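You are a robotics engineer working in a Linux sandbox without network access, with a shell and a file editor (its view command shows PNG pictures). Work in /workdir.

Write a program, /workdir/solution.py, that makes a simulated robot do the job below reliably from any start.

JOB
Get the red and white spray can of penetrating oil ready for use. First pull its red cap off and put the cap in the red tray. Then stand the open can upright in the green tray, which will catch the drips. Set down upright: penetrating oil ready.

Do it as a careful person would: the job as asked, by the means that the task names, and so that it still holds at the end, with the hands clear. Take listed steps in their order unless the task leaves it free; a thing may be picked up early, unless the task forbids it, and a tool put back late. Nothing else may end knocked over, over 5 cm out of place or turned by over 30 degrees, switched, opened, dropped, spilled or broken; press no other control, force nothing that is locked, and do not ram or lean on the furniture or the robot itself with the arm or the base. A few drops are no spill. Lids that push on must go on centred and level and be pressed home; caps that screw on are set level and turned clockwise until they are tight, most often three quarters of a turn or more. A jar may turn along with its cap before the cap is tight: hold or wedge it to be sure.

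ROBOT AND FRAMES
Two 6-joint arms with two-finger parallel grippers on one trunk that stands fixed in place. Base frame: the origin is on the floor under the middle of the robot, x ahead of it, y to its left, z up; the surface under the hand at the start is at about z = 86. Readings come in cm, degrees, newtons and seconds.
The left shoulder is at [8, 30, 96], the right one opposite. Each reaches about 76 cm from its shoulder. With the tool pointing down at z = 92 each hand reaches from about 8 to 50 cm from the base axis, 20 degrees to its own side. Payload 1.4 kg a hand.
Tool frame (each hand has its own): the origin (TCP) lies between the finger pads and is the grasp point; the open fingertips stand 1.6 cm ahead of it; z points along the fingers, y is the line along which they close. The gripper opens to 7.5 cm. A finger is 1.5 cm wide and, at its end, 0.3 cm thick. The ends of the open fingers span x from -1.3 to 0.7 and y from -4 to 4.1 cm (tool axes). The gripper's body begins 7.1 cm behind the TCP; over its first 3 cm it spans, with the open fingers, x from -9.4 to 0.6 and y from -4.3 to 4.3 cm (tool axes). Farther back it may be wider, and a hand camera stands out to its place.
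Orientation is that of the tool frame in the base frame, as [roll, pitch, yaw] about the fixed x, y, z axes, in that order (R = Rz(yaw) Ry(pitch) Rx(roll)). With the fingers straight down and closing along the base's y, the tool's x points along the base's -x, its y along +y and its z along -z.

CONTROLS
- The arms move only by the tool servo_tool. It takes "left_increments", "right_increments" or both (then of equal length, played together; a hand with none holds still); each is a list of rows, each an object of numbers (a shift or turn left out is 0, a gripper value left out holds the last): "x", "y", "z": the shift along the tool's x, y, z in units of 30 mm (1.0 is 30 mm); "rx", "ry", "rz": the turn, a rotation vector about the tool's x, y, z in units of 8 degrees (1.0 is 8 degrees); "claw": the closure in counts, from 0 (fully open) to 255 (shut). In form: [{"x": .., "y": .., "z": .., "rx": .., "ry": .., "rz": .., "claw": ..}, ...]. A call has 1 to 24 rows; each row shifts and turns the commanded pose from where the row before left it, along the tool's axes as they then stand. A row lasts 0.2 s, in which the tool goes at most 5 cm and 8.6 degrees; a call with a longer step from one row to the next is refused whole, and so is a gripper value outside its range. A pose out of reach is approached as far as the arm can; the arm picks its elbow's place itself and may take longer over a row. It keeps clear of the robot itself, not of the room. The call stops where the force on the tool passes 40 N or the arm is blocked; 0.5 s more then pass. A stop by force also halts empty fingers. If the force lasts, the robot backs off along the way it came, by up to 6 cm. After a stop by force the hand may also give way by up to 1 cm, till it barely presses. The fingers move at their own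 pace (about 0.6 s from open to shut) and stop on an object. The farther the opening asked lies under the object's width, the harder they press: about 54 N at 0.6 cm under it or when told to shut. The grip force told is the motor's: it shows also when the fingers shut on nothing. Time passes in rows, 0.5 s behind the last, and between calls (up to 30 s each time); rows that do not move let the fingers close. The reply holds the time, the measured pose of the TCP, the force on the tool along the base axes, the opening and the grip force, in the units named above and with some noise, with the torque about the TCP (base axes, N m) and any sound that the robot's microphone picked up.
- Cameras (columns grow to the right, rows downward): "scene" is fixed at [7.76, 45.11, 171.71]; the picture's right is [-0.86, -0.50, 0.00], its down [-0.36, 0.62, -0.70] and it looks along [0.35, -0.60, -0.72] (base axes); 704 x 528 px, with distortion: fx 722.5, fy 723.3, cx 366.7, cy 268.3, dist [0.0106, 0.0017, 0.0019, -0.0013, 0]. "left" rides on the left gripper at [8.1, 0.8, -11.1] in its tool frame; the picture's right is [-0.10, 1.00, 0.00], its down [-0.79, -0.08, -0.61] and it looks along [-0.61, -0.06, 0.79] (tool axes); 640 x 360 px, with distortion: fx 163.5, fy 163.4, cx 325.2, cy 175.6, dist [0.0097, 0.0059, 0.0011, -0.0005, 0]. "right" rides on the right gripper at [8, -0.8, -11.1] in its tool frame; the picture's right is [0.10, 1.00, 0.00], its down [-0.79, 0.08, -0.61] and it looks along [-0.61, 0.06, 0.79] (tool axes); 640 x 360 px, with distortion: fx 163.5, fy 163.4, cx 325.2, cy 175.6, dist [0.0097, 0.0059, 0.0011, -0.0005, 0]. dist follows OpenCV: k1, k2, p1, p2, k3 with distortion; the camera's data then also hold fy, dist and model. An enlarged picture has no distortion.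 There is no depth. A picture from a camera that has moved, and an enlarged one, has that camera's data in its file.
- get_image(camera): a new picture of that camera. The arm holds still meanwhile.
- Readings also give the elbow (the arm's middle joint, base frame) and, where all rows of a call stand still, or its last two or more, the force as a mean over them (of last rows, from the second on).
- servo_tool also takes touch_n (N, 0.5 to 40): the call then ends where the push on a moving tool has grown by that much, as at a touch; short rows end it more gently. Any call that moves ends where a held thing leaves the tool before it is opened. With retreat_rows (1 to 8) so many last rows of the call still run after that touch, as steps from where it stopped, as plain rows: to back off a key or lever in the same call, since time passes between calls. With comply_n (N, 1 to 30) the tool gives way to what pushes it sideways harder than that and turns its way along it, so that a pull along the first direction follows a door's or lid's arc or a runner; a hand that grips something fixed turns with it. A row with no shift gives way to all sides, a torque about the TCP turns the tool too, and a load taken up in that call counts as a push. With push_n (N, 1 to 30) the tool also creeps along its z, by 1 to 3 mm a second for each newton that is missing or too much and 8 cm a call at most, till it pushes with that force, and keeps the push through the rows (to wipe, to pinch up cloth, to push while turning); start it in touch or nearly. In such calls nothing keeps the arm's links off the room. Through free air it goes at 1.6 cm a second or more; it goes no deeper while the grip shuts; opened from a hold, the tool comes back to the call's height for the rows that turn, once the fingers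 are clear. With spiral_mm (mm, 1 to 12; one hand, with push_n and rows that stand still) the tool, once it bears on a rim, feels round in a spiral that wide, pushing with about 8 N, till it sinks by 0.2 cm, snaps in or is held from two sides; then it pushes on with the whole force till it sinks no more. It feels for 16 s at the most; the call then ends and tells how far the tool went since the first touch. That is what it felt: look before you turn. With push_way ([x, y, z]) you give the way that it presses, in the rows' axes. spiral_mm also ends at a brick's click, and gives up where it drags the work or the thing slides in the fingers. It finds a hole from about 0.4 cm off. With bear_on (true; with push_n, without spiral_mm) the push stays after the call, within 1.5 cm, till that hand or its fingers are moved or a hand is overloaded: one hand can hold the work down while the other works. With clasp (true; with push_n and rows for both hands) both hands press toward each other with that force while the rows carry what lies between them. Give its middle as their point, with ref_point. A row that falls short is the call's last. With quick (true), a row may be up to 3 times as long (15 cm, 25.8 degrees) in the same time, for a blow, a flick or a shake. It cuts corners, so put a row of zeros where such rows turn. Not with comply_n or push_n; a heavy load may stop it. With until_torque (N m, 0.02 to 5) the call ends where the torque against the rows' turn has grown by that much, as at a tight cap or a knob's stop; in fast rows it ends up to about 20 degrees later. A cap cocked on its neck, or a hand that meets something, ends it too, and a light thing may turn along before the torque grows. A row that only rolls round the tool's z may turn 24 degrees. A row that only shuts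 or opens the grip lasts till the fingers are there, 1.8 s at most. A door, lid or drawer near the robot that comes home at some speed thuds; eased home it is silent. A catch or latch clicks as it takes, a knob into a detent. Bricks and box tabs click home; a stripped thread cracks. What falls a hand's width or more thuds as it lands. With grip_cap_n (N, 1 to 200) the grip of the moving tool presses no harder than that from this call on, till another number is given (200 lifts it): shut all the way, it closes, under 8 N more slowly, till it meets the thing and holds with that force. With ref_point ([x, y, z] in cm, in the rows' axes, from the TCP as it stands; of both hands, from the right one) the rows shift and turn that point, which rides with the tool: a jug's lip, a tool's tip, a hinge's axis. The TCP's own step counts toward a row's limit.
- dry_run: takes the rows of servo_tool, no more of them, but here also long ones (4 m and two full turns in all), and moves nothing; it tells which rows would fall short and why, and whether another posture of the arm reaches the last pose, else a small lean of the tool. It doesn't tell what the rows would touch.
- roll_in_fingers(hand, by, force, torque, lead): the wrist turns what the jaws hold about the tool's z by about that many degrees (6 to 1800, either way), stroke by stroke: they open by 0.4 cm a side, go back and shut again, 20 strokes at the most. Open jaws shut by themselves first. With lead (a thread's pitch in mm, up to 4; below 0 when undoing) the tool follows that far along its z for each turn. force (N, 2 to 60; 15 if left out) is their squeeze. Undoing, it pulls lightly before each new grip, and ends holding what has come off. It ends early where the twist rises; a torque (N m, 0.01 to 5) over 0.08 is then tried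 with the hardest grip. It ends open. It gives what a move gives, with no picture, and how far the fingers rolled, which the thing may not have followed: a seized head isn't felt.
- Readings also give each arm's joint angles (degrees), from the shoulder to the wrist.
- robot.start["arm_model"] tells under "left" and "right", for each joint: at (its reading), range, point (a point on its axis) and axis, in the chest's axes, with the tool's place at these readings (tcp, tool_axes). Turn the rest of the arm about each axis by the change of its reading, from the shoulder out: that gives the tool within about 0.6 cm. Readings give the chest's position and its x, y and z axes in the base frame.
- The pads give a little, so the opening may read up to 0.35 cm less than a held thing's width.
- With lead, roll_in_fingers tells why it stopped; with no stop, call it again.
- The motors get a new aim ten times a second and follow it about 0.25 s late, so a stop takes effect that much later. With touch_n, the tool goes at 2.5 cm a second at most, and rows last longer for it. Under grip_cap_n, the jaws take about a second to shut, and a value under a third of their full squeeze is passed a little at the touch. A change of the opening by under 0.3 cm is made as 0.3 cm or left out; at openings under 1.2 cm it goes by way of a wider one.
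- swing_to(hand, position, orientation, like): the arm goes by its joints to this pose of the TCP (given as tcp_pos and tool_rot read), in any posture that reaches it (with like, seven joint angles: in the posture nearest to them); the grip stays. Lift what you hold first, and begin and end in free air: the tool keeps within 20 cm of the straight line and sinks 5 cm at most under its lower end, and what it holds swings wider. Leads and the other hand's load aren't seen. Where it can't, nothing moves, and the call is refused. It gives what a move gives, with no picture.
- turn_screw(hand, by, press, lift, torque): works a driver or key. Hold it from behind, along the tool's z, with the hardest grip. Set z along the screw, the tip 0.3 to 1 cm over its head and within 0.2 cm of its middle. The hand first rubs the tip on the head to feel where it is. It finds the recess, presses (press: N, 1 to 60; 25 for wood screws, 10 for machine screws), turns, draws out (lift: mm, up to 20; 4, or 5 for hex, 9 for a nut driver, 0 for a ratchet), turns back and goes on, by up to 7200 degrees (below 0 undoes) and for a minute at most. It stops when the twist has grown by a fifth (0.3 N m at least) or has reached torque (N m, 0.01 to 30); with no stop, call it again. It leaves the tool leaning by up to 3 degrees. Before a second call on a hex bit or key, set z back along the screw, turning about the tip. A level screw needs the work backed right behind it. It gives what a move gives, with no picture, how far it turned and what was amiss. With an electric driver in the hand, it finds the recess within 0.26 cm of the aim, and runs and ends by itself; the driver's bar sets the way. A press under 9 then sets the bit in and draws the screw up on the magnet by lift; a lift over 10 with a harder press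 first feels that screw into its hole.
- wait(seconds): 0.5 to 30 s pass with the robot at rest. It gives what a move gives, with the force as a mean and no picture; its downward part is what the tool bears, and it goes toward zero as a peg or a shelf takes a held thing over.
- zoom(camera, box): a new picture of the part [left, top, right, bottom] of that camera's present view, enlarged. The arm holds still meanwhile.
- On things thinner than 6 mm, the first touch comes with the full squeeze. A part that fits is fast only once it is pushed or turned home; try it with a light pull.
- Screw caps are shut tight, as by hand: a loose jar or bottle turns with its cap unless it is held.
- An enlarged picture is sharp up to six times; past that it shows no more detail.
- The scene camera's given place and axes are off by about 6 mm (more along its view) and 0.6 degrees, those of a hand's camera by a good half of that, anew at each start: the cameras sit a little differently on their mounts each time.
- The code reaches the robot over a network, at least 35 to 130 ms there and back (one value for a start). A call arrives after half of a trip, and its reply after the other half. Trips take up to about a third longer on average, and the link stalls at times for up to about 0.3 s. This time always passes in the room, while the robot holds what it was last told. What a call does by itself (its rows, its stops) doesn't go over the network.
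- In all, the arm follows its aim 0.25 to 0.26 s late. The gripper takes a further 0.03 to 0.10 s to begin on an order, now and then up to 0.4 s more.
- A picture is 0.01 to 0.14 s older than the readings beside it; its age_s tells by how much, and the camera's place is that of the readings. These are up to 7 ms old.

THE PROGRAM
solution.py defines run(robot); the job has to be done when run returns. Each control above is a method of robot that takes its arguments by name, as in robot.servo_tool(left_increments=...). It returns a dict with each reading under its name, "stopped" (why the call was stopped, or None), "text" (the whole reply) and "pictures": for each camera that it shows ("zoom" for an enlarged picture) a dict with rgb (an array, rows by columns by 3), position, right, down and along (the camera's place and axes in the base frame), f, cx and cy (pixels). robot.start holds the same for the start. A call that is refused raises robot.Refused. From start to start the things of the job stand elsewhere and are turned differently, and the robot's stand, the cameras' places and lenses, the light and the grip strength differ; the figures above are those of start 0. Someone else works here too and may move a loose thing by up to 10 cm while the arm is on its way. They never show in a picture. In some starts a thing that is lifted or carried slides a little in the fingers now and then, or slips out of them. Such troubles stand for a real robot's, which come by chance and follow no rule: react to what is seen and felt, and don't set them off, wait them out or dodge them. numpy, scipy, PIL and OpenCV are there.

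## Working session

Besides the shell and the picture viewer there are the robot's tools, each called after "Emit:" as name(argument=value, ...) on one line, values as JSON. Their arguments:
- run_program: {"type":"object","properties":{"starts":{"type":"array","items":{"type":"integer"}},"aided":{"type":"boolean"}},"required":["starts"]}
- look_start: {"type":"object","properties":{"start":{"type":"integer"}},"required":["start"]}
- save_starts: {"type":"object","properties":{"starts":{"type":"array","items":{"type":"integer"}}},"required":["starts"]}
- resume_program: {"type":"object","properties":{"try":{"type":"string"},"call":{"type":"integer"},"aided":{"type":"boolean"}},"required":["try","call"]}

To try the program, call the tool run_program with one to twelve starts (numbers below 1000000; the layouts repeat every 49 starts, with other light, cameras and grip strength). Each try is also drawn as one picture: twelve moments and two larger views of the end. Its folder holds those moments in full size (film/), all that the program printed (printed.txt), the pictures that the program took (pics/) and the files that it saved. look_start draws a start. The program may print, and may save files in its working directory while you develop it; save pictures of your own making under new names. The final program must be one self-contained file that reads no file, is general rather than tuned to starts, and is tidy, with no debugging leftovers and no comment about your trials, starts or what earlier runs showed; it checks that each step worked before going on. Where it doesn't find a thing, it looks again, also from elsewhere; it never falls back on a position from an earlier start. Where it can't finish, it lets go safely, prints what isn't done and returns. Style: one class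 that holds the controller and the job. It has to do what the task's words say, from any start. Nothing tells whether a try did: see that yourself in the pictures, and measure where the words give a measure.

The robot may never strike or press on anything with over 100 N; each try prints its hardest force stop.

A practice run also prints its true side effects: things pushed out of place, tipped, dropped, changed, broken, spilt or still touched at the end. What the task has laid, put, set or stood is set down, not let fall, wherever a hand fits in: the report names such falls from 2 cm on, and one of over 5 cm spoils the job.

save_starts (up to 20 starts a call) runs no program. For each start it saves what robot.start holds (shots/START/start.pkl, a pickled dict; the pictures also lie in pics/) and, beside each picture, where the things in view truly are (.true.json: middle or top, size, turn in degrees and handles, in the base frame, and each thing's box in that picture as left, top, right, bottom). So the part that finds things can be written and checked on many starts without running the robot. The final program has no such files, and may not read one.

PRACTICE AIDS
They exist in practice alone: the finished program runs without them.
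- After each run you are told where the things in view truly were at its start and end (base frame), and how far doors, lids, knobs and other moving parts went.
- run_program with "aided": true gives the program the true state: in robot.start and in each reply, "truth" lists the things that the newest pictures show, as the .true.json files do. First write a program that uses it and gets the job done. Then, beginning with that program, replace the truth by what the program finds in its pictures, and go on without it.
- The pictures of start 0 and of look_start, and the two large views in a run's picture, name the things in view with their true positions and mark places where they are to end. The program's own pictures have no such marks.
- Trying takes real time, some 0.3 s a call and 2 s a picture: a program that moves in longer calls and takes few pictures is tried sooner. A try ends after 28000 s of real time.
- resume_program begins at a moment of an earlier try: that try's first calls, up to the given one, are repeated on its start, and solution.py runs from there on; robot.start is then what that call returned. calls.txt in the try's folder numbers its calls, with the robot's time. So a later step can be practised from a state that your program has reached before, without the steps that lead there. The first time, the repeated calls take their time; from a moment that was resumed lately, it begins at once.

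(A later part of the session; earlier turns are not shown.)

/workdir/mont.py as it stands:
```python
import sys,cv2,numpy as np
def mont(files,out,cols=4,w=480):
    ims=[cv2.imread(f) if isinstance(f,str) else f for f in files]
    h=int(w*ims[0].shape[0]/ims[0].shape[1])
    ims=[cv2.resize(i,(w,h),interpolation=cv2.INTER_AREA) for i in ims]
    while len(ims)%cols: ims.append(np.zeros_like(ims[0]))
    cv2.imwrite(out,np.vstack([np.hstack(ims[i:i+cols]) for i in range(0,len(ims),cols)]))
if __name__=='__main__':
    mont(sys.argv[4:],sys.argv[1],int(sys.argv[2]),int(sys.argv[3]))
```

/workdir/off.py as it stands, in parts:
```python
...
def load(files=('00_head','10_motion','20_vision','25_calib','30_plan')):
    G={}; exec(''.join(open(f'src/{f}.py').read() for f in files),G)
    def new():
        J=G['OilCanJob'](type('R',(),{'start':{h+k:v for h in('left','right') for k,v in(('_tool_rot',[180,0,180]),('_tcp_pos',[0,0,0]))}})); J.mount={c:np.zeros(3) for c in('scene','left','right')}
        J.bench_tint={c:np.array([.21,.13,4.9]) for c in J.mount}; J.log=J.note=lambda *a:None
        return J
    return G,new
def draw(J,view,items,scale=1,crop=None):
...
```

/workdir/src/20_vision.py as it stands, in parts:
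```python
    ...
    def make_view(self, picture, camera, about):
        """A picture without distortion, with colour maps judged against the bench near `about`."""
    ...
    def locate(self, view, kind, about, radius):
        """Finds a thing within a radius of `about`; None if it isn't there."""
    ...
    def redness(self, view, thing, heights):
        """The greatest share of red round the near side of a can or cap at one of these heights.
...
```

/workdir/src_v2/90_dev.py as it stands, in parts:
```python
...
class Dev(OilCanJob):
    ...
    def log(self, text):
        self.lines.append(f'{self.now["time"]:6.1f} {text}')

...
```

```bash
cd /workdir && cat t_loc.py t_hl.py sv.py fm.py; ls runs/019_start13; cat runs/019_start13/*.txt | head -5; ls shots | wc -l
```

```text
# t_loc.py scene|hand RUNGLOB... : locate on logged pictures against truth
from off import *
import sys,glob,time
from multiprocessing import Pool
G,new=load(); NAME={'can':'penetrating oil can','open can':'penetrating oil can','cap':'lid','red':'red reject tray','green':'green pass tray'}
def T(e,k):
    t=[t for t in e['truth'] or [] if t['name']==NAME[k]]
    return (np.array(t[0]['centre'])-[0,0,t[0]['size'][2]/2],t[0]) if t else (None,None)
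def scene(run):
    L=pickle.load(open(run+'/log.pkl','rb')); out=[]; off=None; capped=True; prev=None
    for i,e in enumerate(L):
        if e['cam']!='scene': continue
        R=e['read']; parked=R['left_tcp_pos'][0]<28 and R['right_tcp_pos'][0]<28
        can=T(e,'can')[0]; lid=T(e,'cap')[0]
        if can is None: continue
        capped=lid is not None and np.linalg.norm(lid-can-[0,0,13])<.6
        key=(parked,tuple(can.round(0)),capped,tuple(np.round(R['left_tcp_pos'],-1)),tuple(np.round(R['right_tcp_pos'],-1)))
        if key==prev: continue
        prev=key
        J=new(); v=J.make_view(e['pic'],'scene',G['MIDDLE'])
        for k in ('can' if capped else 'open can','red','green'):
            p,t=T(e,k)
            if p is None or (not parked and k=='red'): continue
            if parked: f=J.locate(v,k,G['MIDDLE'],45)
            else: f=J.locate(v,k,np.r_[p[:2]+[1,-1],max(p[2],86) if p[2]>87 else 86],6 if 'can' in k else 14)
            if f is None: out.append((run[5:],i,k,parked,None,0,0)); continue
            d=(f['place']-p)[:2]
            if off is None: off=d
            out.append((run[5:],i,k,parked,np.linalg.norm(d-off),f['score'],f['seen']))
    return out
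if __name__=='__main__':
    runs=sorted(sum((glob.glob(f'runs/{a}*') for a in sys.argv[1:]),[]))
    res=sum(Pool(2).map(scene,runs),[]); pickle.dump(res,open('v/res.pkl','wb'))
    for k in NAME:
        for parked in (True,False):
            r=[x for x in res if x[2]==k and x[3]==parked]; g=np.array([x[4:] for x in r if x[4] is not None and x[4]<1.3])
            if not r: continue
            print(k,'parked' if parked else 'glance',len(r),'good',len(g),'err50/90',np.percentile(g[:,0],[50,90]),'score min/5%',np.percentile(g[:,1],[0,5]),'seen',np.percentile(g[:,2],[0,5,50]),'sum',np.percentile(g[:,1]+g[:,2],[0,5]))
            print('    ',' '.join(f'{x[0]}:{x[1]}({x[4] if x[4] is None else round(x[4],1)},{x[5]:.2f},{x[6]:.2f})' for x in r if x[4] is None or x[4]>=1.3))
# first looks of the hand cameras
from t_loc import *
def hand(run):
    L=pickle.load(open(run+'/log.pkl','rb')); out=[]; rng=np.random.default_rng(0)
    for i,e in enumerate(L):
        if e['cam']=='scene' or e['read'][e['cam']+'_tcp_pos'][0]<30: continue
        for k,f0 in e['fits']:
            if f0['score'] is None: continue
            k='cap' if k=='lying cap' else k; p,t=T(e,k)
            if p is None or p[2]>86.5: continue
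            J=new(); J.mount[e['cam']]=e['mount']; v=J.make_view(e['pic'],e['cam'],e['about'])
            f=J.locate(v,k,np.r_[p[:2]+rng.normal(0,.7,2),86],14)
            out.append((run[5:],i,e['cam']+' '+k,None,0,0,0) if f is None else (run[5:],i,e['cam']+' '+k,np.linalg.norm((f['place']-p)[:2]),f['score'],f['seen'],f0['seen']))
    return out
if __name__=='__main__':
    runs=sorted(sum((glob.glob(f'runs/{a}*') for a in sys.argv[1:]),[]))
    res=sum(Pool(2).map(hand,runs),[])
    for k in sorted({x[2] for x in res}):
        r=[x for x in res if x[2]==k]; g=np.array([x[3:] for x in r if x[3] is not None and x[3]<2.5])
        if len(g): print(k,len(r),'good',len(g),'err50/90',np.percentile(g[:,0],[50,90]),'score',np.percentile(g[:,1],[0,5]),'seen',np.percentile(g[:,2],[0,5,50]),'old',np.percentile(g[:,3],[0,5,50]))
        print('    ',' '.join(f'{x[0]}:{x[1]}({x[3] if x[3] is None else round(x[3],1)},{x[4]:.2f},{x[5]:.2f})' for x in r if x[3] is None or x[3]>=2.5))
# sv.py run:idx:kind ... : scene crops, truth-centred, with a fresh local fit and the colour maps
from t_loc import *
from mont import mont
ims=[]
for a in sys.argv[1:]:
    run,i,k=a.split(':'); k=k.replace('_',' '); e=pickle.load(open(f'runs/{run}/log.pkl','rb'))[int(i)]
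    J=new(); J.mount[e['cam']]=e['mount']; v=J.make_view(e['pic'],e['cam'],G['MIDDLE']); p,t=T(e,k)
    fits=[]; J.note=lambda view,thing,score:fits.append(thing)
    J.locate(v,k,np.r_[p[:2],p[2] if p[2]>87 else 86],6); f=fits[-1]
    c=J.project(v,p+[0,0,7 if 'can' in k else 1])[0]; im=draw(J,v,[(f['kind'],f)],2)
    A=cv2.getRectSubPix(im,(315,315),(float(2*c[0]),float(2*c[1]))); cv2.putText(A,f"{a[4:]} {f['score']:.2f} {f['seen']:.2f}",(2,12),0,.42,(0,255,255),1)
    B=cv2.getRectSubPix(cv2.resize((np.dstack([v['label'],v['green'],v['red']])*255).astype('u1'),None,fx=2,fy=2),(315,315),(float(2*c[0]),float(2*c[1])))
    ims.append(np.vstack([A,B])); print(a,f['place']-p)
cv2.imwrite('v/a.png',np.hstack(ims))
# fm.py cols run:idx ... : logged pictures with fits, from several runs
from off import *
import sys
from mont import mont
G,new=load(); cols=int(sys.argv[1]); ims=[]
for a in sys.argv[2:]:
    run,i=a.split(':'); i=int(i); L=pickle.load(open(f'runs/{run}/log.pkl','rb'))
    e=L[i]; J=new(); J.mount[e['cam']]=e['mount']; v=J.make_view(e['pic'],e['cam'],e['about'])
    im=draw(J,v,e['fits'],2)
    im=im[:560,260:1020] if e['cam']!='scene' else cv2.resize(im,(760,560),interpolation=cv2.INTER_AREA)
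    im=im.copy(); cv2.putText(im,f"{run[4:]} {i} {e['cam']} {e['tag']}",(5,550),0,.8,(0,255,255),2); ims.append(im)
mont(ims,'v/a.png',cols,min(760,1900//cols))
calls.txt
film
film.png
log.pkl
log.txt
pics
printed.txt
solution.py
1 1.6 s servo_tool
2 5.5 s servo_tool
3 5.6 s zoom
4 7.8 s servo_tool
5 9.3 s servo_tool
40
```

```bash
cd /workdir && sed -n 143,175p runs/019_start21/log.txt | cut -c1-200; echo; sed -n 138,165p runs/019_start20/log.txt | cut -c1-200
```

```text
 122.9 c101 r [45.87 16.91 94.75] h106 p8 r0 L[ 0.03 -0.06 -0.2 ] F[-11.  -9.   0.] gap 6.53 g56  
 122.9   #34 left cap [ 45.81  16.59 104.4 ] up [1.4 1.3] seen 0.97 score None err [ 0.21 -0.11 -0.7 ] tilt 3
 122.9 grip left: red 1.00 moved [ 0.05 -0.03 -0.03]
 125.2 c103 l [ 41.85  26.1  106.53] h-65 p37 r-2 e[ 0.09 -0.06 -0.16] L[-0.31  0.16  0.38] F[ 0. -1. -1.] gap 6.53 g18  
 125.2   #35 scene red [67.39 21.01 86.  ] up [0. 0.] seen 0.72 score 1.0 err [0.99 0.41 0.  ]
 125.2   #35 scene green [45.08 -6.49 86.  ] up [-0.  0.] seen 0.82 score 0.88 err [ 0.48  0.31 -0.  ]
 125.2   #35 scene open can [51.46 19.94 86.36] up [-0.  0.] seen 0.01 score 0.22 err [5.66 2.74 0.36]
 125.2 put left 0.29 at -30.0
 125.2 travel over
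 126.7 c105 l [ 41.59  26.05 109.97] h-65 p37 r-1 e[-0.26 -0.05  0.37] L[-0.05  0.21  0.01] F[-4. -3. -3.] gap 6.53 g18  
 129.1 c106 l [ 63.17  23.62 109.6 ] h-30 p36 r-2 e[0.23 0.16 0.  ] L[-0.27  0.05  0.01] F[-7.  0. -4.] gap 6.51 g18  
 131.1 c107 l [63.14 23.58 95.34] h-30 p36 r-2 e[0.2  0.12 1.02] L[-0.47 -0.07 -1.01] F[0. 1. 2.] gap 6.51 g18  
 131.1   #36 left cap [63.29 23.38 92.46] up [0.4 1.4] seen 0.99 score None err [ 0.59 -0.32 -1.14] tilt 4
 131.1 grip left: red 1.00 moved [ 0.04 -0.01 -0.06]
 131.1   #36 left red [67.04 19.2  84.1 ] up [ 1.8 -0.4] seen 0.84 score 1.0 err [ 0.64 -1.4  -1.9 ]
 133.4 c109 l [66.69 19.38 91.02] h-30 p37 r-1 e[-0.24  0.09 -0.61] L[-0.23 -0.15 -0.4 ] F[-7.  1. -1.] gap 6.51 g17  
 133.4   #37 left cap [66.94 19.22 88.14] up [ 1.6 -0.3] seen 0.69 score None err [ 0.74 -0.18 -1.06] tilt 3
 133.4 grip left: red 1.00 moved [ 0.18  0.03 -0.05]
 133.4   #37 left red [67.16 19.59 84.63] up [ 2.1 -0.1] seen 0.47 score None err [ 0.76 -1.01 -1.37]
 134.8 c111 l [67.16 19.58 90.39] h-30 p37 r-0 e[ 0.11 -0.11  0.54] L[-0.34 -0.05 -0.94] F[-2. -1.  2.] gap 6.51 g18  
 136.0 c112 l [67.39 19.58 89.29] h-30 p36 r0 e[ 0.34 -0.11  0.64] L[-0.69  0.06 -1.59] F[2. 0. 2.] gap 6.51 g18  
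 137.2 c113 l [67.41 19.6  89.25] h-30 p35 r0 e[ 0.36 -0.09  0.6 ] L[-1.05  0.15 -2.19] F[-3.  0.  2.] gap 6.51 g17  
 138.4 c114 l [67.42 19.64 89.24] h-30 p35 r0 e[ 0.37 -0.05  0.59] L[-1.42  0.2  -2.78] F[-2. -0.  3.] gap 6.51 g18  
 139.9 c115 l [67.54 19.44 89.19] h-30 p35 r0 e[ 0.49 -0.25  1.15] L[-1.92  0.45 -3.93] F[ 3. -1.  4.] gap 6.51 g18  
 141.7 c116 l [67.59 19.51 89.38] h-30 p35 r0 L[-0.05 -0.07 -0.19] F[-1.  1. -1.] gap 6.51 g18  
 141.7 set down error [ 0.63 -0.2   1.54]
 142.9 c117 l [67.61 19.54 89.38] h-30 p35 r0 L[-0.02 -0.03  0.  ] F[-5.  0. -1.] gap 6.51 g18  
 144.3 c118 l [67.76 19.54 89.76] h-30 p35 r0 F[-5.  1.  0.] gap 7.5 g0  
 145.8 c119 l [67.21 19.68 90.33] h-30 p36 r-0 e[-0.12 -0.11 -1.63] F[ 3. -1. -3.] gap 7.5 g0  
 147.2 c120 l [67.37 19.79 92.09] h-30 p35 r0 e[ 0.04 -0.    0.13] F[ 2. -1. -2.] gap 7.5 g0  
 148.8 c121 l [64.82 21.33 93.33] h-30 p35 r1 e[0.09 0.04 0.37] F[ 7. -1. -0.] gap 7.5 g0  
 150.2 c122 l [59.54 24.55 96.72] h-30 p34 r0 e[0.44 0.   0.46] F[ 6. -0.  0.] gap 7.5 g0  
 150.2 travel over

 115.3 grip left: red 0.99 moved [ 0.05 -0.03 -0.06]
 117.7 c99 l [ 46.69  12.63 107.74] h-83 p36 r-5 e[ 0.26 -0.1  -0.61] L[-0.21  0.24  0.87] F[ 7. -0.  2.] gap 6.44 g17  
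 117.7   #33 scene red [55.28 13.76 86.  ] up [-0.  0.] seen 1.00 score 1.0 err [ 0.18  0.86 -0.  ]
 117.7   #33 scene green [ 60.98 -17.89  86.  ] up [-0. -0.] seen 0.95 score 0.99 err [ 0.08  0.51 -0.  ]
 117.7   #33 scene open can [46.75  3.83 85.83] up [-0. -0.] seen 0.48 score 0.8 err [-0.75  1.03 -0.57] tilt 4
 117.7 put left 0.39 at -80.0
 119.9 c101 l [54.07 19.16 95.37] h-80 p36 r-4 e[-0.53  0.17  0.69] L[0.32 0.07 0.18] F[-2. -2. -1.] gap 6.44 g17  
 119.9   #34 left cap [53.8  18.74 91.6 ] up [4.  1.7] seen 0.67 score None err [ 0.   -0.06  0.3 ] tilt 3
 119.9 grip left: red 1.00 moved [ 0.1  -0.12 -0.59]
 119.9   #34 left red [54.29 13.01 87.32] up [ 3.5 -1.7] seen 0.25 score 0.61 err [-0.81  0.11  1.32]
 122.0 c103 l [54.52 13.46 95.  ] h-80 p38 r-4 e[ 0.    0.26 -0.81] L[ 0.31 -0.2   0.99] F[-1.  0. -1.] gap 6.44 g16  
 122.0   #35 left cap [54.26 13.2  91.28] up [4.7 0.5] seen 0.70 score None err [-0.14 -0.2   0.38] tilt 3
 122.0 grip left: red 1.00 moved [0.01 0.03 0.06]
 122.0   #35 left red [54.08 12.95 87.1 ] up [ 2.5 -2.5] seen 0.28 score None err [-1.02  0.05  1.1 ]
 123.3 c105 l [54.49 13.16 93.38] h-80 p39 r-2 e[0.18 0.03 0.09] L[ 0.13 -0.23  0.9 ] F[-1.  0. -2.] gap 6.44 g16  
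 124.5 c106 l [54.38 13.05 92.58] h-80 p39 r-2 e[ 0.07 -0.08  0.49] L[ 0.06 -0.15  0.4 ] F[ 2. -0.  0.] gap 6.44 g16  
 126.0 c107 l [54.26 13.16 91.44] h-80 p39 r-2 e[-0.05  0.03  0.06] L[ 0.11 -0.17  0.34] F[ 2. -0.  0.] gap 6.44 g16  
 127.3 c108 l [54.45 13.11 90.85] h-80 p39 r-2 e[ 0.14 -0.02  0.61] L[-0.03 -0.15 -0.27] F[-3.  1.  1.] gap 6.44 g16  
 128.8 c109 l [54.39 13.08 89.87] h-80 p39 r-2 e[ 0.08 -0.05  0.22] L[-0.12 -0.1  -0.49] F[-0. -0.  2.] gap 6.41 g15  
 130.1 c110 l [54.63 12.96 89.78] h-80 p38 r-2 e[ 0.32 -0.17  1.11] L[-0.44  0.07 -1.6 ] F[-3. -0.  5.] gap 6.41 g15  
 131.3 c111 l [54.7  12.9  89.85] h-80 p38 r-2 L[-0.07  0.06 -0.07] F[2. 1. 2.] gap 6.41 g15  
 131.3 set down error [ 0.48 -0.29 -1.44]
 132.5 c112 l [54.8  12.83 89.86] h-80 p38 r-1 L[-0.1   0.07 -0.01] F[4. 0. 1.] gap 6.41 g16  
 134.8 c113 l [54.8  12.9  89.87] h-80 p38 r-1 F[ 0.  0. -1.] gap 7.5 g0  
 136.2 c114 l [54.23 13.2  90.67] h-80 p39 r-3 e[-0.48 -0.19 -1.4 ] F[ 1.  0. -2.] gap 7.5 g0  
 137.4 c115 l [54.78 13.49 92.19] h-80 p38 r-1 e[0.07 0.1  0.12] F[-1. -1. -2.] gap 7.5 g0  
 138.9 c116 l [54.38 16.4  93.14] h-80 p38 r-1 e[0.19 0.05 0.07] F[10. -0. -0.] gap 7.5 g0  
 140.4 c117 l [53.06 22.88 96.31] h-80 p37 r-0 e[ 0.01  0.13 -0.06] F[ 1. -0. -1.] gap 7.5 g0  
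```

```bash
cd /workdir && cat off.py t_plan.py; python - <<'E'
import json,glob
for s in range(0,40,4):
    t=json.load(open(glob.glob(f'shots/{s}/pics/*scene*.true.json')[0]))
    L=t if isinstance(t,list) else t.get('things',t)
    print(s,[(x['name'],[round(v) for v in x['centre']]) for x in L])
E
```

```text
import numpy as np,cv2,pickle,json
from scipy.spatial.transform import Rotation as Rot
np.set_printoptions(precision=2,suppress=True,linewidth=200)
def load(files=('00_head','10_motion','20_vision','25_calib','30_plan')):
    G={}; exec(''.join(open(f'src/{f}.py').read() for f in files),G)
    def new():
        J=G['OilCanJob'](type('R',(),{'start':{h+k:v for h in('left','right') for k,v in(('_tool_rot',[180,0,180]),('_tcp_pos',[0,0,0]))}})); J.mount={c:np.zeros(3) for c in('scene','left','right')}
        J.bench_tint={c:np.array([.21,.13,4.9]) for c in J.mount}; J.log=J.note=lambda *a:None
        return J
    return G,new
def draw(J,view,items,scale=1,crop=None):
    im=(255*(view['rgb'][...,::-1]/255.)**.8).astype('u1'); im=cv2.resize(im,None,fx=scale,fy=scale,interpolation=cv2.INTER_CUBIC); U=[]
    for kind,f in items:
        if f is None: continue
        pts,found,n,clear=J.edge_points(view,kind,f['place'],f['turn'],.4)
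        uv=J.project(view,f['place']+pts@f['turn'].T)[0]; U.append(uv)
        for a,b,c in zip(uv,found,clear):
            cv2.circle(im,tuple(((a+.5)*scale-.5).round().astype(int)),1,(0,255,255),-1)
            if c>.3: cv2.circle(im,tuple(((b+.5)*scale-.5).round().astype(int)),1,(255,0,0),-1)
    if crop and U:
        m=(np.vstack(U).min(0)+np.vstack(U).max(0))/2*scale; im=cv2.getRectSubPix(im,crop,(float(m[0]),float(m[1])))
    return im
from off import *
G,new=load(); N=49 if 0 else 40
for s in range(N):
    J=new(); c=pickle.load(open(f'shots/{s}/start.pkl','rb'))['pictures']['scene']
    v=J.make_view(c,'scene',G['MIDDLE'])
    for k in('can','red','green'): J.known[k]=J.locate(v,k,G['MIDDLE'],45)
    J.map_bench(v); foot=J.known['can']['place']; opts=[]
    for p,z in G['CAN_GRIPS']:
        plan=J.plan_pull(foot,p,z); h,sc=J.best_heading('right',foot,p,z,plan['right']); d=J.rate('right',foot,np.array([plan['right']]),p,z)[0]
        if plan['stay'] and d>.35: h,sc=plan['right'],d+.4
        opts.append((min(plan['score'],sc)+.2*sc-.04*p,h,p,z,sc,plan))
    _,h,p,z,sc,b=max(opts,key=lambda o:o[0]); J.known['can']['place']=b['spot']
    hl,sl=J.best_heading('left',J.known['red']['place'],35.,2.9,b['left']); hr,sr=J.best_heading('right',J.known['green']['place'],p,z,b['right'])
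    t=np.linspace(0,1,30)[:,None]; path=b['spot']+t*(J.known['green']['place']-b['spot']); dr=np.linalg.norm(path-J.known['red']['place'],axis=1).min()
    print(f"{s:2d} g{p:.0f} pick {sc:.2f}@{h:.0f} pull {b['score']:.2f} {'stay' if b['stay'] else 'move'} {b['right']:.0f} D{b['right']-b['left']:.0f} red {sl:.2f}@{hl:.0f} green {sr:.2f}@{hr:.0f} d{dr:.0f} capped {J.redness(v,dict(place=foot,turn=np.eye(3)),[15.9]):.2f}")
H=np.arange(-180.,180,5)
for xy in((40,10),(45,0),(50,20),(55,-8),(60,10),(60,25),(68,15)):
    print(xy,[ (lambda ok:(H[ok].min(),H[ok].max()) if ok.any() else None)(J.slack('left',np.r_[xy,89.],J.tool_axes(H,p))>4) for p in (42.,55.,68.,85.)])Traceback (most recent call last):
  File "<stdin>", line 5, in <module>
KeyError: 'centre'
```

```bash
cd /workdir && ls runs/019_start21/film runs/019_start21/pics | head -40; cat runs/019_start21/printed.txt; python - <<'E'
import pickle,numpy as np
L=pickle.load(open('runs/019_start21/log.pkl','rb'))
for i in (35,36,37,38,39):
    e=L[i]; print(i,e['cam'],e['tag'],[(t['name'],t.get('centre'),t.get('size'),t.get('tilt')) for t in e['truth']])
E
```

```text
runs/019_start21/film:
00_0s.png
01_16s.png
02_31s.png
03_57s.png
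04_68s.png
05_84s.png
06_100s.png
07_119s.png
08_142s.png
09_166s.png
10_188s.png
11_203s.png

runs/019_start21/pics:
000_left.json
000_left.png
000_right.json
000_right.png
000_scene.json
000_scene.png
004_zoom.json
004_zoom.png
009_zoom.json
009_zoom.png
011_scene.json
011_scene.png
013_scene.json
013_scene.png
014_right.json
014_right.png
016_right.json
016_right.png
018_right.json
018_right.png
021_right.json
021_right.png
023_right.json
023_right.png
025_right.json
Setback: the load has slid in the right hand.
Penetrating oil ready.
35 scene 125s [('penetrating oil can', [45.8, 17.2, 94.1], [6.6, 6.6, 16.2], 0), ('reject tray', None, [10.4, 9.4], None), ('good tray', None, [10.4, 9.4], None), ('lid', [41.6, 26.2, 106.4], [6.6, 6.6, 4.6], 2), ('red reject tray', [66.4, 20.6, 87.5], [11.0, 10.0, 3.0], 0), ('green pass tray', [44.6, -6.8, 87.5], [11.0, 10.0, 3.0], 0), ('scorched ring', [71.0, 11.0, 86.3], [3.3, 3.1, 0.7], 0), ('socket screw', [68.5, 2.9, 86.5], [3.8, 1.3, 1.3], 23), ('scorched ring', [76.0, 9.8, 86.3], [3.3, 3.1, 0.7], 0), ('socket screw', [73.7, 0.4, 86.5], [3.8, 1.3, 1.3], 23), ('socket screw', [77.2, 4.8, 86.5], [3.8, 1.3, 1.3], 23), ('hex key', [71.0, -10.0, 86.2], [9.5, 3.6, 0.5], 0), ('socket screw', [79.7, -0.3, 86.5], [3.8, 1.3, 1.3], 23), ('spring clip', [71.5, 44.6, 86.6], [3.0, 1.5, 0.4], 0), ('spring clip', [73.2, 44.8, 86.6], [3.0, 1.5, 0.4], 0), ('measuring cup', [86.0, 13.0, 90.3], [7.2, 7.0, 8.5], 0)]
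36 left 131s [('penetrating oil can', [45.8, 17.3, 94.1], [6.6, 6.6, 16.2], 0), ('reject tray', None, [10.4, 9.4], None), ('good tray', None, [10.4, 9.4], None), ('lid', [62.7, 23.7, 95.9], [6.6, 6.6, 4.6], 4), ('red reject tray', [66.4, 20.6, 87.5], [11.0, 10.0, 3.0], 0), ('scorched ring', [71.0, 11.0, 86.3], [3.3, 3.1, 0.7], 0), ('scorched ring', [76.0, 9.8, 86.3], [3.3, 3.1, 0.7], 0), ('socket screw', [68.5, 2.9, 86.5], [3.8, 1.3, 1.3], 23), ('green pass tray', [44.6, -6.8, 87.5], [11.0, 10.0, 3.0], 0), ('spring clip', [71.5, 44.6, 86.6], [3.0, 1.5, 0.4], 0), ('push-in fitting', [87.0, 24.0, 91.0], [2.4, 2.1, 4.5], 0), ('spring clip', [73.2, 44.8, 86.6], [3.0, 1.5, 0.4], 0), ('socket screw', [77.2, 4.8, 86.5], [3.8, 1.3, 1.3], 23), ('measuring cup', [86.0, 13.0, 90.3], [7.2, 7.0, 8.5], 0), ('air silencer', [87.0, 33.0, 91.0], [2.4, 2.1, 4.5], 0), ('spring clip', [75.0, 45.0, 86.6], [3.0, 1.5, 0.4], 0)]
37 left 133s [('penetrating oil can', [45.8, 17.3, 94.1], [6.6, 6.6, 16.2], 0), ('reject tray', None, [10.4, 9.4], None), ('good tray', None, [10.4, 9.4], None), ('lid', [66.2, 19.4, 91.5], [6.6, 6.6, 4.6], 3), ('red reject tray', [66.4, 20.6, 87.5], [11.0, 10.0, 3.0], 0), ('scorched ring', [71.0, 11.0, 86.3], [3.3, 3.1, 0.7], 0), ('scorched ring', [76.0, 9.8, 86.3], [3.3, 3.1, 0.7], 0), ('socket screw', [68.5, 2.9, 86.5], [3.8, 1.3, 1.3], 23), ('socket screw', [77.2, 4.8, 86.5], [3.8, 1.3, 1.3], 23), ('socket screw', [73.7, 0.4, 86.5], [3.8, 1.3, 1.3], 23), ('measuring cup', [86.0, 13.0, 90.3], [7.2, 7.0, 8.5], 0), ('push-in fitting', [87.0, 24.0, 91.0], [2.4, 2.1, 4.5], 0), ('socket screw', [79.7, -0.3, 86.5], [3.8, 1.3, 1.3], 23), ('green pass tray', [44.6, -6.8, 87.5], [11.0, 10.0, 3.0], 0), ('air silencer', [87.0, 33.0, 91.0], [2.4, 2.1, 4.5], 0), ('spring clip', [71.5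, 44.6, 86.6], [3.0, 1.5, 0.4], 0)]
38 scene 157s [('penetrating oil can', [45.8, 17.3, 94.1], [6.6, 6.6, 16.2], 0), ('good tray', None, [10.4, 9.4], None), ('lid', [67.2, 19.4, 88.7], [6.6, 6.6, 4.6], 0), ('red reject tray', [66.8, 20.5, 87.5], [11.0, 10.0, 3.0], 0), ('green pass tray', [44.6, -6.8, 87.5], [11.0, 10.0, 3.0], 0), ('scorched ring', [71.0, 11.0, 86.3], [3.3, 3.1, 0.7], 0), ('socket screw', [68.5, 2.9, 86.5], [3.8, 1.3, 1.3], 23), ('scorched ring', [76.0, 9.8, 86.3], [3.3, 3.1, 0.7], 0), ('socket screw', [73.7, 0.4, 86.5], [3.8, 1.3, 1.3], 23), ('socket screw', [77.2, 4.8, 86.5], [3.8, 1.3, 1.3], 23), ('hex key', [71.0, -10.0, 86.2], [9.5, 3.6, 0.5], 0), ('spring clip', [71.5, 44.6, 86.6], [3.0, 1.5, 0.4], 0), ('socket screw', [79.7, -0.3, 86.5], [3.8, 1.3, 1.3], 23), ('spring clip', [73.2, 44.8, 86.6], [3.0, 1.5, 0.4], 0), ('measuring cup', [86.0, 13.0, 90.3], [7.2, 7.0, 8.5], 0), ('spring clip', [75.0, 45.0, 86.6], [3.0, 1.5, 0.4], 0)]
39 right 160s [('penetrating oil can', [46.2, 17.8, 97.6], [6.6, 6.6, 16.2], 3), ('good tray', None, [10.4, 9.4], None), ('lid', [67.2, 19.4, 88.7], [6.6, 6.6, 4.6], 0), ('red reject tray', [66.8, 20.5, 87.5], [11.0, 10.0, 3.0], 0), ('green pass tray', [44.6, -6.8, 87.5], [11.0, 10.0, 3.0], 0), ('scorched ring', [71.0, 11.0, 86.3], [3.3, 3.1, 0.7], 0), ('socket screw', [68.5, 2.9, 86.5], [3.8, 1.3, 1.3], 23), ('scorched ring', [76.0, 9.8, 86.3], [3.3, 3.1, 0.7], 0), ('socket screw', [73.7, 0.4, 86.5], [3.8, 1.3, 1.3], 23), ('socket screw', [77.2, 4.8, 86.5], [3.8, 1.3, 1.3], 23), ('hex key', [71.0, -10.0, 86.2], [9.5, 3.6, 0.5], 0), ('spring clip', [71.5, 44.6, 86.6], [3.0, 1.5, 0.4], 0), ('socket screw', [79.7, -0.3, 86.5], [3.8, 1.3, 1.3], 23), ('spring clip', [73.2, 44.8, 86.6], [3.0, 1.5, 0.4], 0), ('measuring cup', [86.0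, 13.0, 90.3], [7.2, 7.0, 8.5], 0), ('spring clip', [75.0, 45.0, 86.6], [3.0, 1.5, 0.4], 0)]
```

View /workdir/runs/019_start21/film.png

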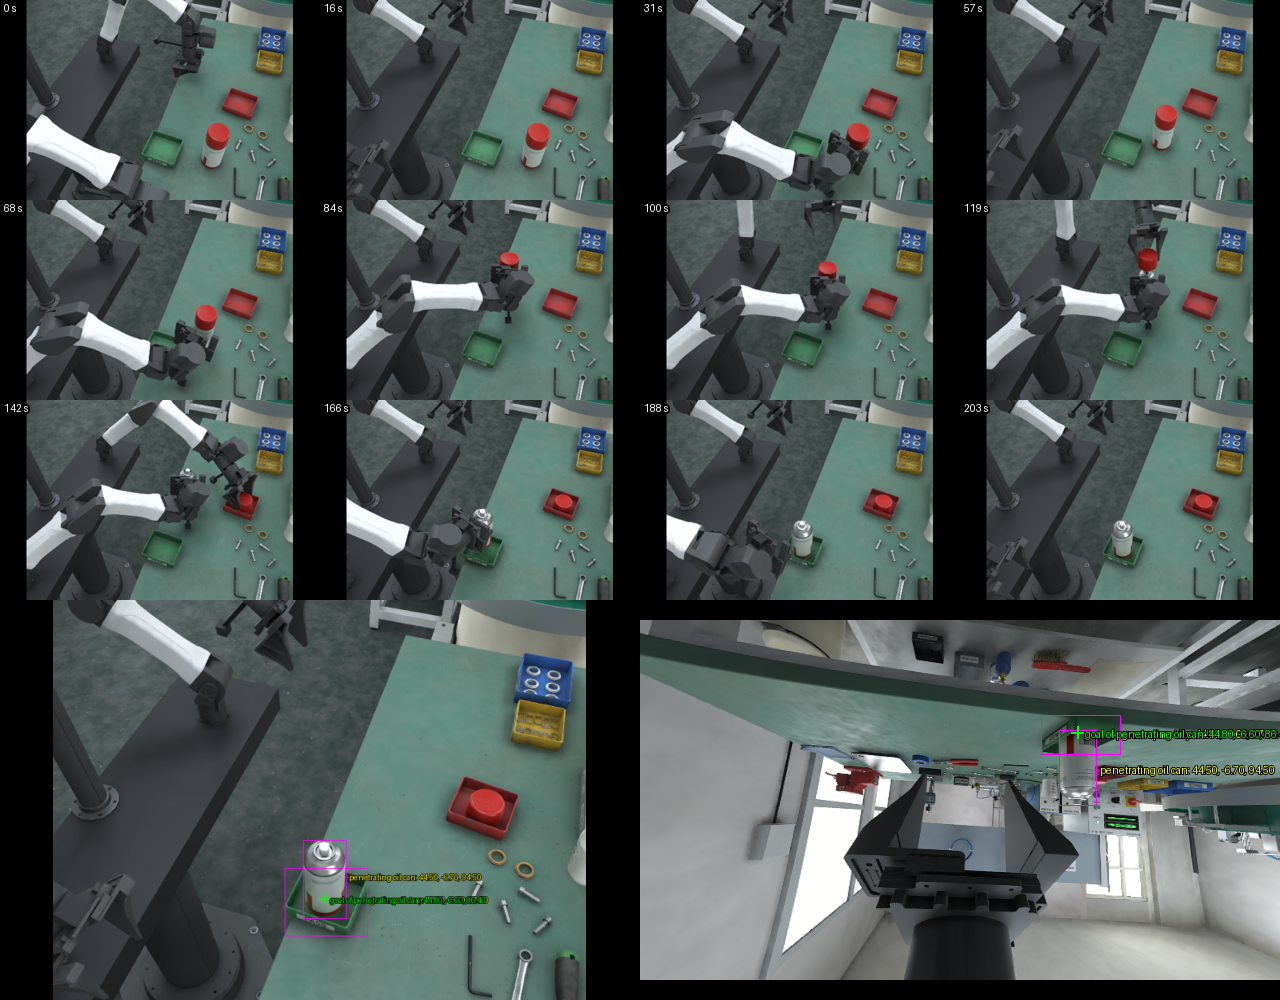

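```bash
cd /workdir && grep -n "scene open can" runs/019_start13/log.txt | head; grep -n "scene open can" runs/019_start15/log.txt | tail -1;  grep -n "scene open can" runs/019_start21/log.txt | tail -1; grep -n "scene open can" runs/019_start24/log.txt | tail -1; grep -n "scene open can" runs/019_start26/log.txt | tail -1
```

```text
107:  89.1   #24 scene open can [46.63  6.   86.01] up [-0.  0.] seen 0.09 score 0.48 err [-0.67 -4.7  -0.19] tilt 2
132: 111.9   #27 scene open can [47.08  5.68 86.01] up [0. 0.] seen 0.05 score 0.48 err [-0.22 -5.02 -0.19] tilt 2
151: 121.9   #32 scene open can [ 57.09 -10.98  90.5 ] up [0. 0.] seen 0.18 score 0.45 err [-1.11  0.72 -0.3 ] tilt 1
168: 144.3   #33 scene open can [55.14 -7.75 86.  ] up [0. 0.] seen 0.08 score 0.48 err [-3.66  3.65 -0.4 ]
190: 166.6   #38 scene open can [55.15 -7.74 86.  ] up [0. 0.] seen 0.08 score 0.48 err [-3.65  3.66 -0.4 ]
212: 188.9   #43 scene open can [55.15 -7.74 86.  ] up [0. 0.] seen 0.08 score 0.48 err [-3.65  3.66 -0.4 ]
234: 211.2   #48 scene open can [55.14 -7.75 86.  ] up [0. 0.] seen 0.08 score 0.5 err [-3.66  3.65 -0.4 ]
256: 233.6   #53 scene open can [ 57.29 -10.4   86.  ] up [-0. -0.] seen 0.23 score 0.48 err [-1.51  1.   -0.4 ]
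278: 256.5   #58 scene open can [55.15 -7.74 86.  ] up [0. 0.] seen 0.08 score 0.5 err [-3.65  3.66 -0.4 ]
300: 279.3   #63 scene open can [55.13 -7.75 86.  ] up [0. 0.] seen 0.08 score 0.49 err [-3.67  3.65 -0.4 ]
168: 143.0   #34 scene open can [ 57.95 -28.34  86.  ] up [ 0. -0.] seen 0.67 score 0.96 err [-0.95 -2.44 -0.4 ]
223: 192.2   #46 scene open can [44.95 -6.31 86.  ] up [0. 0.] seen 0.55 score 0.7 err [ 0.45  0.39 -0.4 ]
160: 130.2   #34 scene open can [ 53.15 -28.1   86.  ] up [ 0. -0.] seen 0.82 score 0.99 err [-0.65 -1.3  -0.4 ]
180: 148.3   #40 scene open can [ 41.3  -30.94  86.  ] up [ 0. -0.] seen 0.48 score 0.86 err [-2.3  -1.44 -0.4 ]
```

```bash
cd /workdir && python sv.py 019_start13:33:open_can 019_start15:34:open_can 019_start21:46:open_can 019_start24:34:open_can 019_start26:40:open_can
```

```text
019_start13:33:open_can [-0.41  0.01 -0.4 ]
019_start15:34:open_can [-0.97 -2.49 -0.4 ]
019_start21:46:open_can [ 0.45  0.35 -0.4 ]
019_start24:34:open_can [-0.66 -1.31 -0.4 ]
019_start26:40:open_can [-1.98 -1.28 -0.4 ]
```

View /workdir/v/a.png

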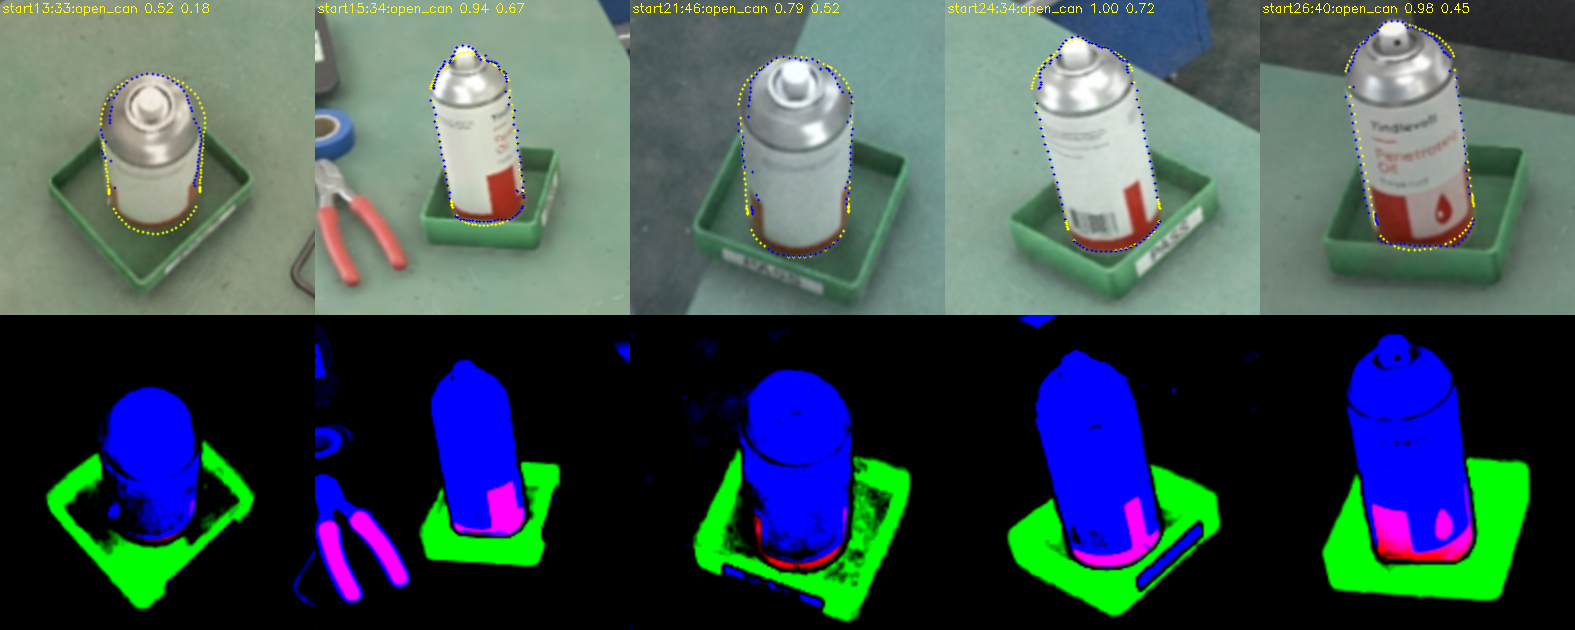

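```bash
cd /workdir && python t_hl.py 015 016 017 018 019 2>&1 | cut -c1-400; python t_plan.py | cut -c1-130
```

```text
left can 24 good 24 err50/90 [0.73 1.8 ] score [0.8  0.83] seen [0.39 0.6  0.9 ] old [0.45 0.59 0.9 ]
     
left cap 8 good 8 err50/90 [0.58 0.65] score [0.69 0.69] seen [0.45 0.49 0.59] old [0.31 0.31 0.34]
     
left red 22 good 22 err50/90 [0.7  1.06] score [0.66 0.73] seen [0.48 0.59 0.75] old [0.25 0.4  0.76]
     
right can 38 good 38 err50/90 [0.78 1.14] score [0.68 0.69] seen [0.34 0.34 0.77] old [0.19 0.2  0.76]
     
right open can 19 good 19 err50/90 [0.92 1.39] score [0.58 0.58] seen [0.15 0.17 0.41] old [0.23 0.29 0.39]
     
 0 g9 pick 0.88@50 pull 0.51 move 85 D180 red 0.39@-90 green 0.25@35 d12 capped 1.00
 1 g9 pick 0.71@0 pull 0.74 move 97 D180 red 0.32@-55 green 0.20@60 d28 capped 1.00
 2 g9 pick 0.70@0 pull 0.69 move 101 D180 red 0.34@-60 green 0.26@55 d20 capped 1.00
 3 g9 pick 0.86@60 pull 0.30 move 105 D180 red 0.39@-70 green 0.27@60 d13 capped 1.00
 4 g9 pick 0.90@65 pull 1.00 stay 97 D180 red 0.26@-65 green 0.07@45 d26 capped 1.00
 5 g9 pick 0.86@50 pull 0.71 stay 97 D180 red 0.35@-65 green -0.09@45 d23 capped 1.00
 6 g9 pick 0.79@20 pull 0.35 move 89 D180 red 0.32@-65 green 0.34@70 d23 capped 1.00
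 7 g9 pick 0.78@20 pull 0.69 move 93 D180 red 0.38@-80 green 0.24@40 d13 capped 1.00
 8 g9 pick 0.95@55 pull 0.32 move 73 D170 red 0.36@-90 green 0.24@45 d12 capped 1.00
 9 g9 pick 0.94@80 pull 0.77 move 101 D180 red 0.34@-60 green 0.23@45 d21 capped 1.00
10 g9 pick 0.91@75 pull 1.00 stay 93 D180 red 0.32@-75 green 0.13@45 d20 capped 1.00
11 g9 pick 0.83@35 pull 0.77 move 93 D180 red 0.35@-70 green 0.17@40 d23 capped 1.00
12 g9 pick 0.69@15 pull 0.63 move 117 D180 red 0.30@-65 green 0.26@70 d16 capped 1.00
13 g9 pick 0.91@75 pull 0.76 move 105 D180 red 0.36@-60 green 0.28@65 d21 capped 1.00
14 g9 pick 0.72@5 pull 0.74 move 97 D180 red 0.36@-70 green -0.28@45 d20 capped 1.00
15 g9 pick 0.95@80 pull 0.75 move 97 D180 red 0.36@-70 green 0.21@45 d19 capped 1.00
16 g9 pick 0.82@30 pull 0.75 move 89 D180 red 0.32@-65 green 0.16@35 d18 capped 1.00
17 g9 pick 0.96@80 pull 1.00 stay 93 D180 red 0.35@-70 green 0.14@45 d23 capped 1.00
18 g9 pick 0.77@25 pull 0.73 move 101 D180 red 0.31@-60 green 0.22@40 d16 capped 1.00
19 g9 pick 0.87@60 pull 0.57 move 101 D180 red 0.34@-60 green 0.28@60 d22 capped 1.00
20 g9 pick 0.87@55 pull 0.74 move 97 D180 red 0.39@-80 green 0.27@55 d13 capped 1.00
21 g9 pick 0.88@70 pull 0.49 move 109 D180 red 0.28@-30 green 0.28@70 d21 capped 1.00
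22 g9 pick 0.86@45 pull -0.27 move 93 D160 red -0.52@-15 green 0.30@60 d20 capped 1.00
23 g9 pick 0.73@10 pull 0.51 move 101 D180 red 0.34@-80 green 0.06@50 d12 capped 1.00
24 g9 pick 0.95@75 pull 0.78 stay 93 D180 red 0.38@-80 green 0.22@40 d18 capped 1.00
25 g9 pick 0.89@55 pull 0.76 move 93 D180 red 0.33@-65 green 0.19@45 d27 capped 1.00
26 g9 pick 0.76@0 pull 0.78 move 81 D180 red 0.39@-95 green -0.21@30 d13 capped 1.00
27 g9 pick 0.81@35 pull 0.55 move 97 D180 red 0.32@-75 green 0.27@55 d14 capped 1.00
28 g9 pick 0.83@40 pull 0.75 move 97 D180 red 0.38@-75 green 0.22@45 d17 capped 1.00
29 g9 pick 0.77@15 pull 0.66 move 93 D180 red 0.35@-70 green 0.19@25 d16 capped 1.00
30 g9 pick 0.78@30 pull 0.50 move 97 D180 red 0.38@-75 green 0.23@45 d13 capped 1.00
31 g9 pick 0.86@60 pull 0.78 move 105 D180 red 0.37@-65 green 0.07@-5 d17 capped 1.00
32 g9 pick 1.29@81 pull 0.80 stay 81 D170 red 0.30@-55 green 0.34@60 d37 capped 1.00
33 g9 pick 0.96@85 pull 1.00 stay 97 D180 red 0.36@-70 green -0.54@35 d18 capped 0.48
34 g9 pick 0.95@75 pull 0.79 move 93 D180 red 0.32@-65 green 0.29@60 d15 capped 1.00
35 g9 pick 0.91@60 pull 0.78 move 89 D180 red 0.32@-65 green 0.13@45 d20 capped 1.00
36 g9 pick 0.97@75 pull 0.76 stay 85 D170 red -0.28@-10 green 0.26@55 d34 capped 1.00
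37 g16 pick 0.93@95 pull 1.00 stay 105 D180 red 0.40@-75 green 0.25@65 d12 capped 1.00
38 g9 pick 0.80@35 pull 0.77 move 101 D180 red 0.36@-65 green 0.23@50 d18 capped 1.00
39 g9 pick 0.97@80 pull 0.77 stay 89 D180 red 0.35@-75 green 0.27@50 d20 capped 1.00
(40, 10) [(np.float64(-120.0), np.float64(60.0)), (np.float64(-130.0), np.float64(70.0)), (np.float64(-135.0), np.float64(75.0)), 
(45, 0) [(np.float64(-120.0), np.float64(45.0)), (np.float64(-120.0), np.float64(45.0)), (np.float64(-125.0), np.float64(50.0)), (
(50, 20) [(np.float64(-100.0), np.float64(75.0)), (np.float64(-105.0), np.float64(80.0)), (np.float64(-120.0), np.float64(95.0)), 
(55, -8) [(np.float64(-75.0), np.float64(0.0)), None, None, None]
(60, 10) [(np.float64(-75.0), np.float64(35.0)), (np.float64(-60.0), np.float64(20.0)), None, None]
(60, 25) [(np.float64(-75.0), np.float64(65.0)), (np.float64(-65.0), np.float64(55.0)), (np.float64(-25.0), np.float64(15.0)), Non
(68, 15) [(np.float64(-40.0), np.float64(15.0)), None, None, None]
```

```bash
cd /workdir && cat > t_tmp.py <<'E'
from off import *
G,new=load()
ims=[]
for s in (33,):
    J=new(); c=pickle.load(open(f'shots/{s}/start.pkl','rb'))['pictures']['scene']
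    v=J.make_view(c,'scene',G['MIDDLE'])
    f=J.locate(v,'can',G['MIDDLE'],45); print(f['place'],f['score'],f['seen'],[J.redness(v,f,[h]) for h in (14,15.5,17)])
    cv2.imwrite('v/a.png',draw(J,v,[('can',f)],1))
E
python t_tmp.py; grep -n "scene can\|survey" runs/017_start33/log.txt | head -4
```

```text
[46.89  5.9  86.  ] 0.4933024104684592 0.3900709219858156 [np.float64(0.47619047619047616), np.float64(0.47619047619047616), np.float64(0.47619047619047616)]
9:  15.6   #2 scene can [46.88  5.9  86.  ] up [-0. -0.] seen 0.39 score 0.49 err [-0.72  1.3   0.  ]
18:  25.9 survey capped True stowed False stood False [33.97 -8.53  0.55]
41:  40.6   #12 scene can [46.94  5.9  86.  ] up [-0. -0.] seen 0.40 score 0.49 err [-0.66  1.3   0.  ]
61:  53.6   #16 scene can [46.84  6.08 85.96] up [-0.  0.] seen 0.41 score 0.49 err [-0.86  1.28 -0.04]
```

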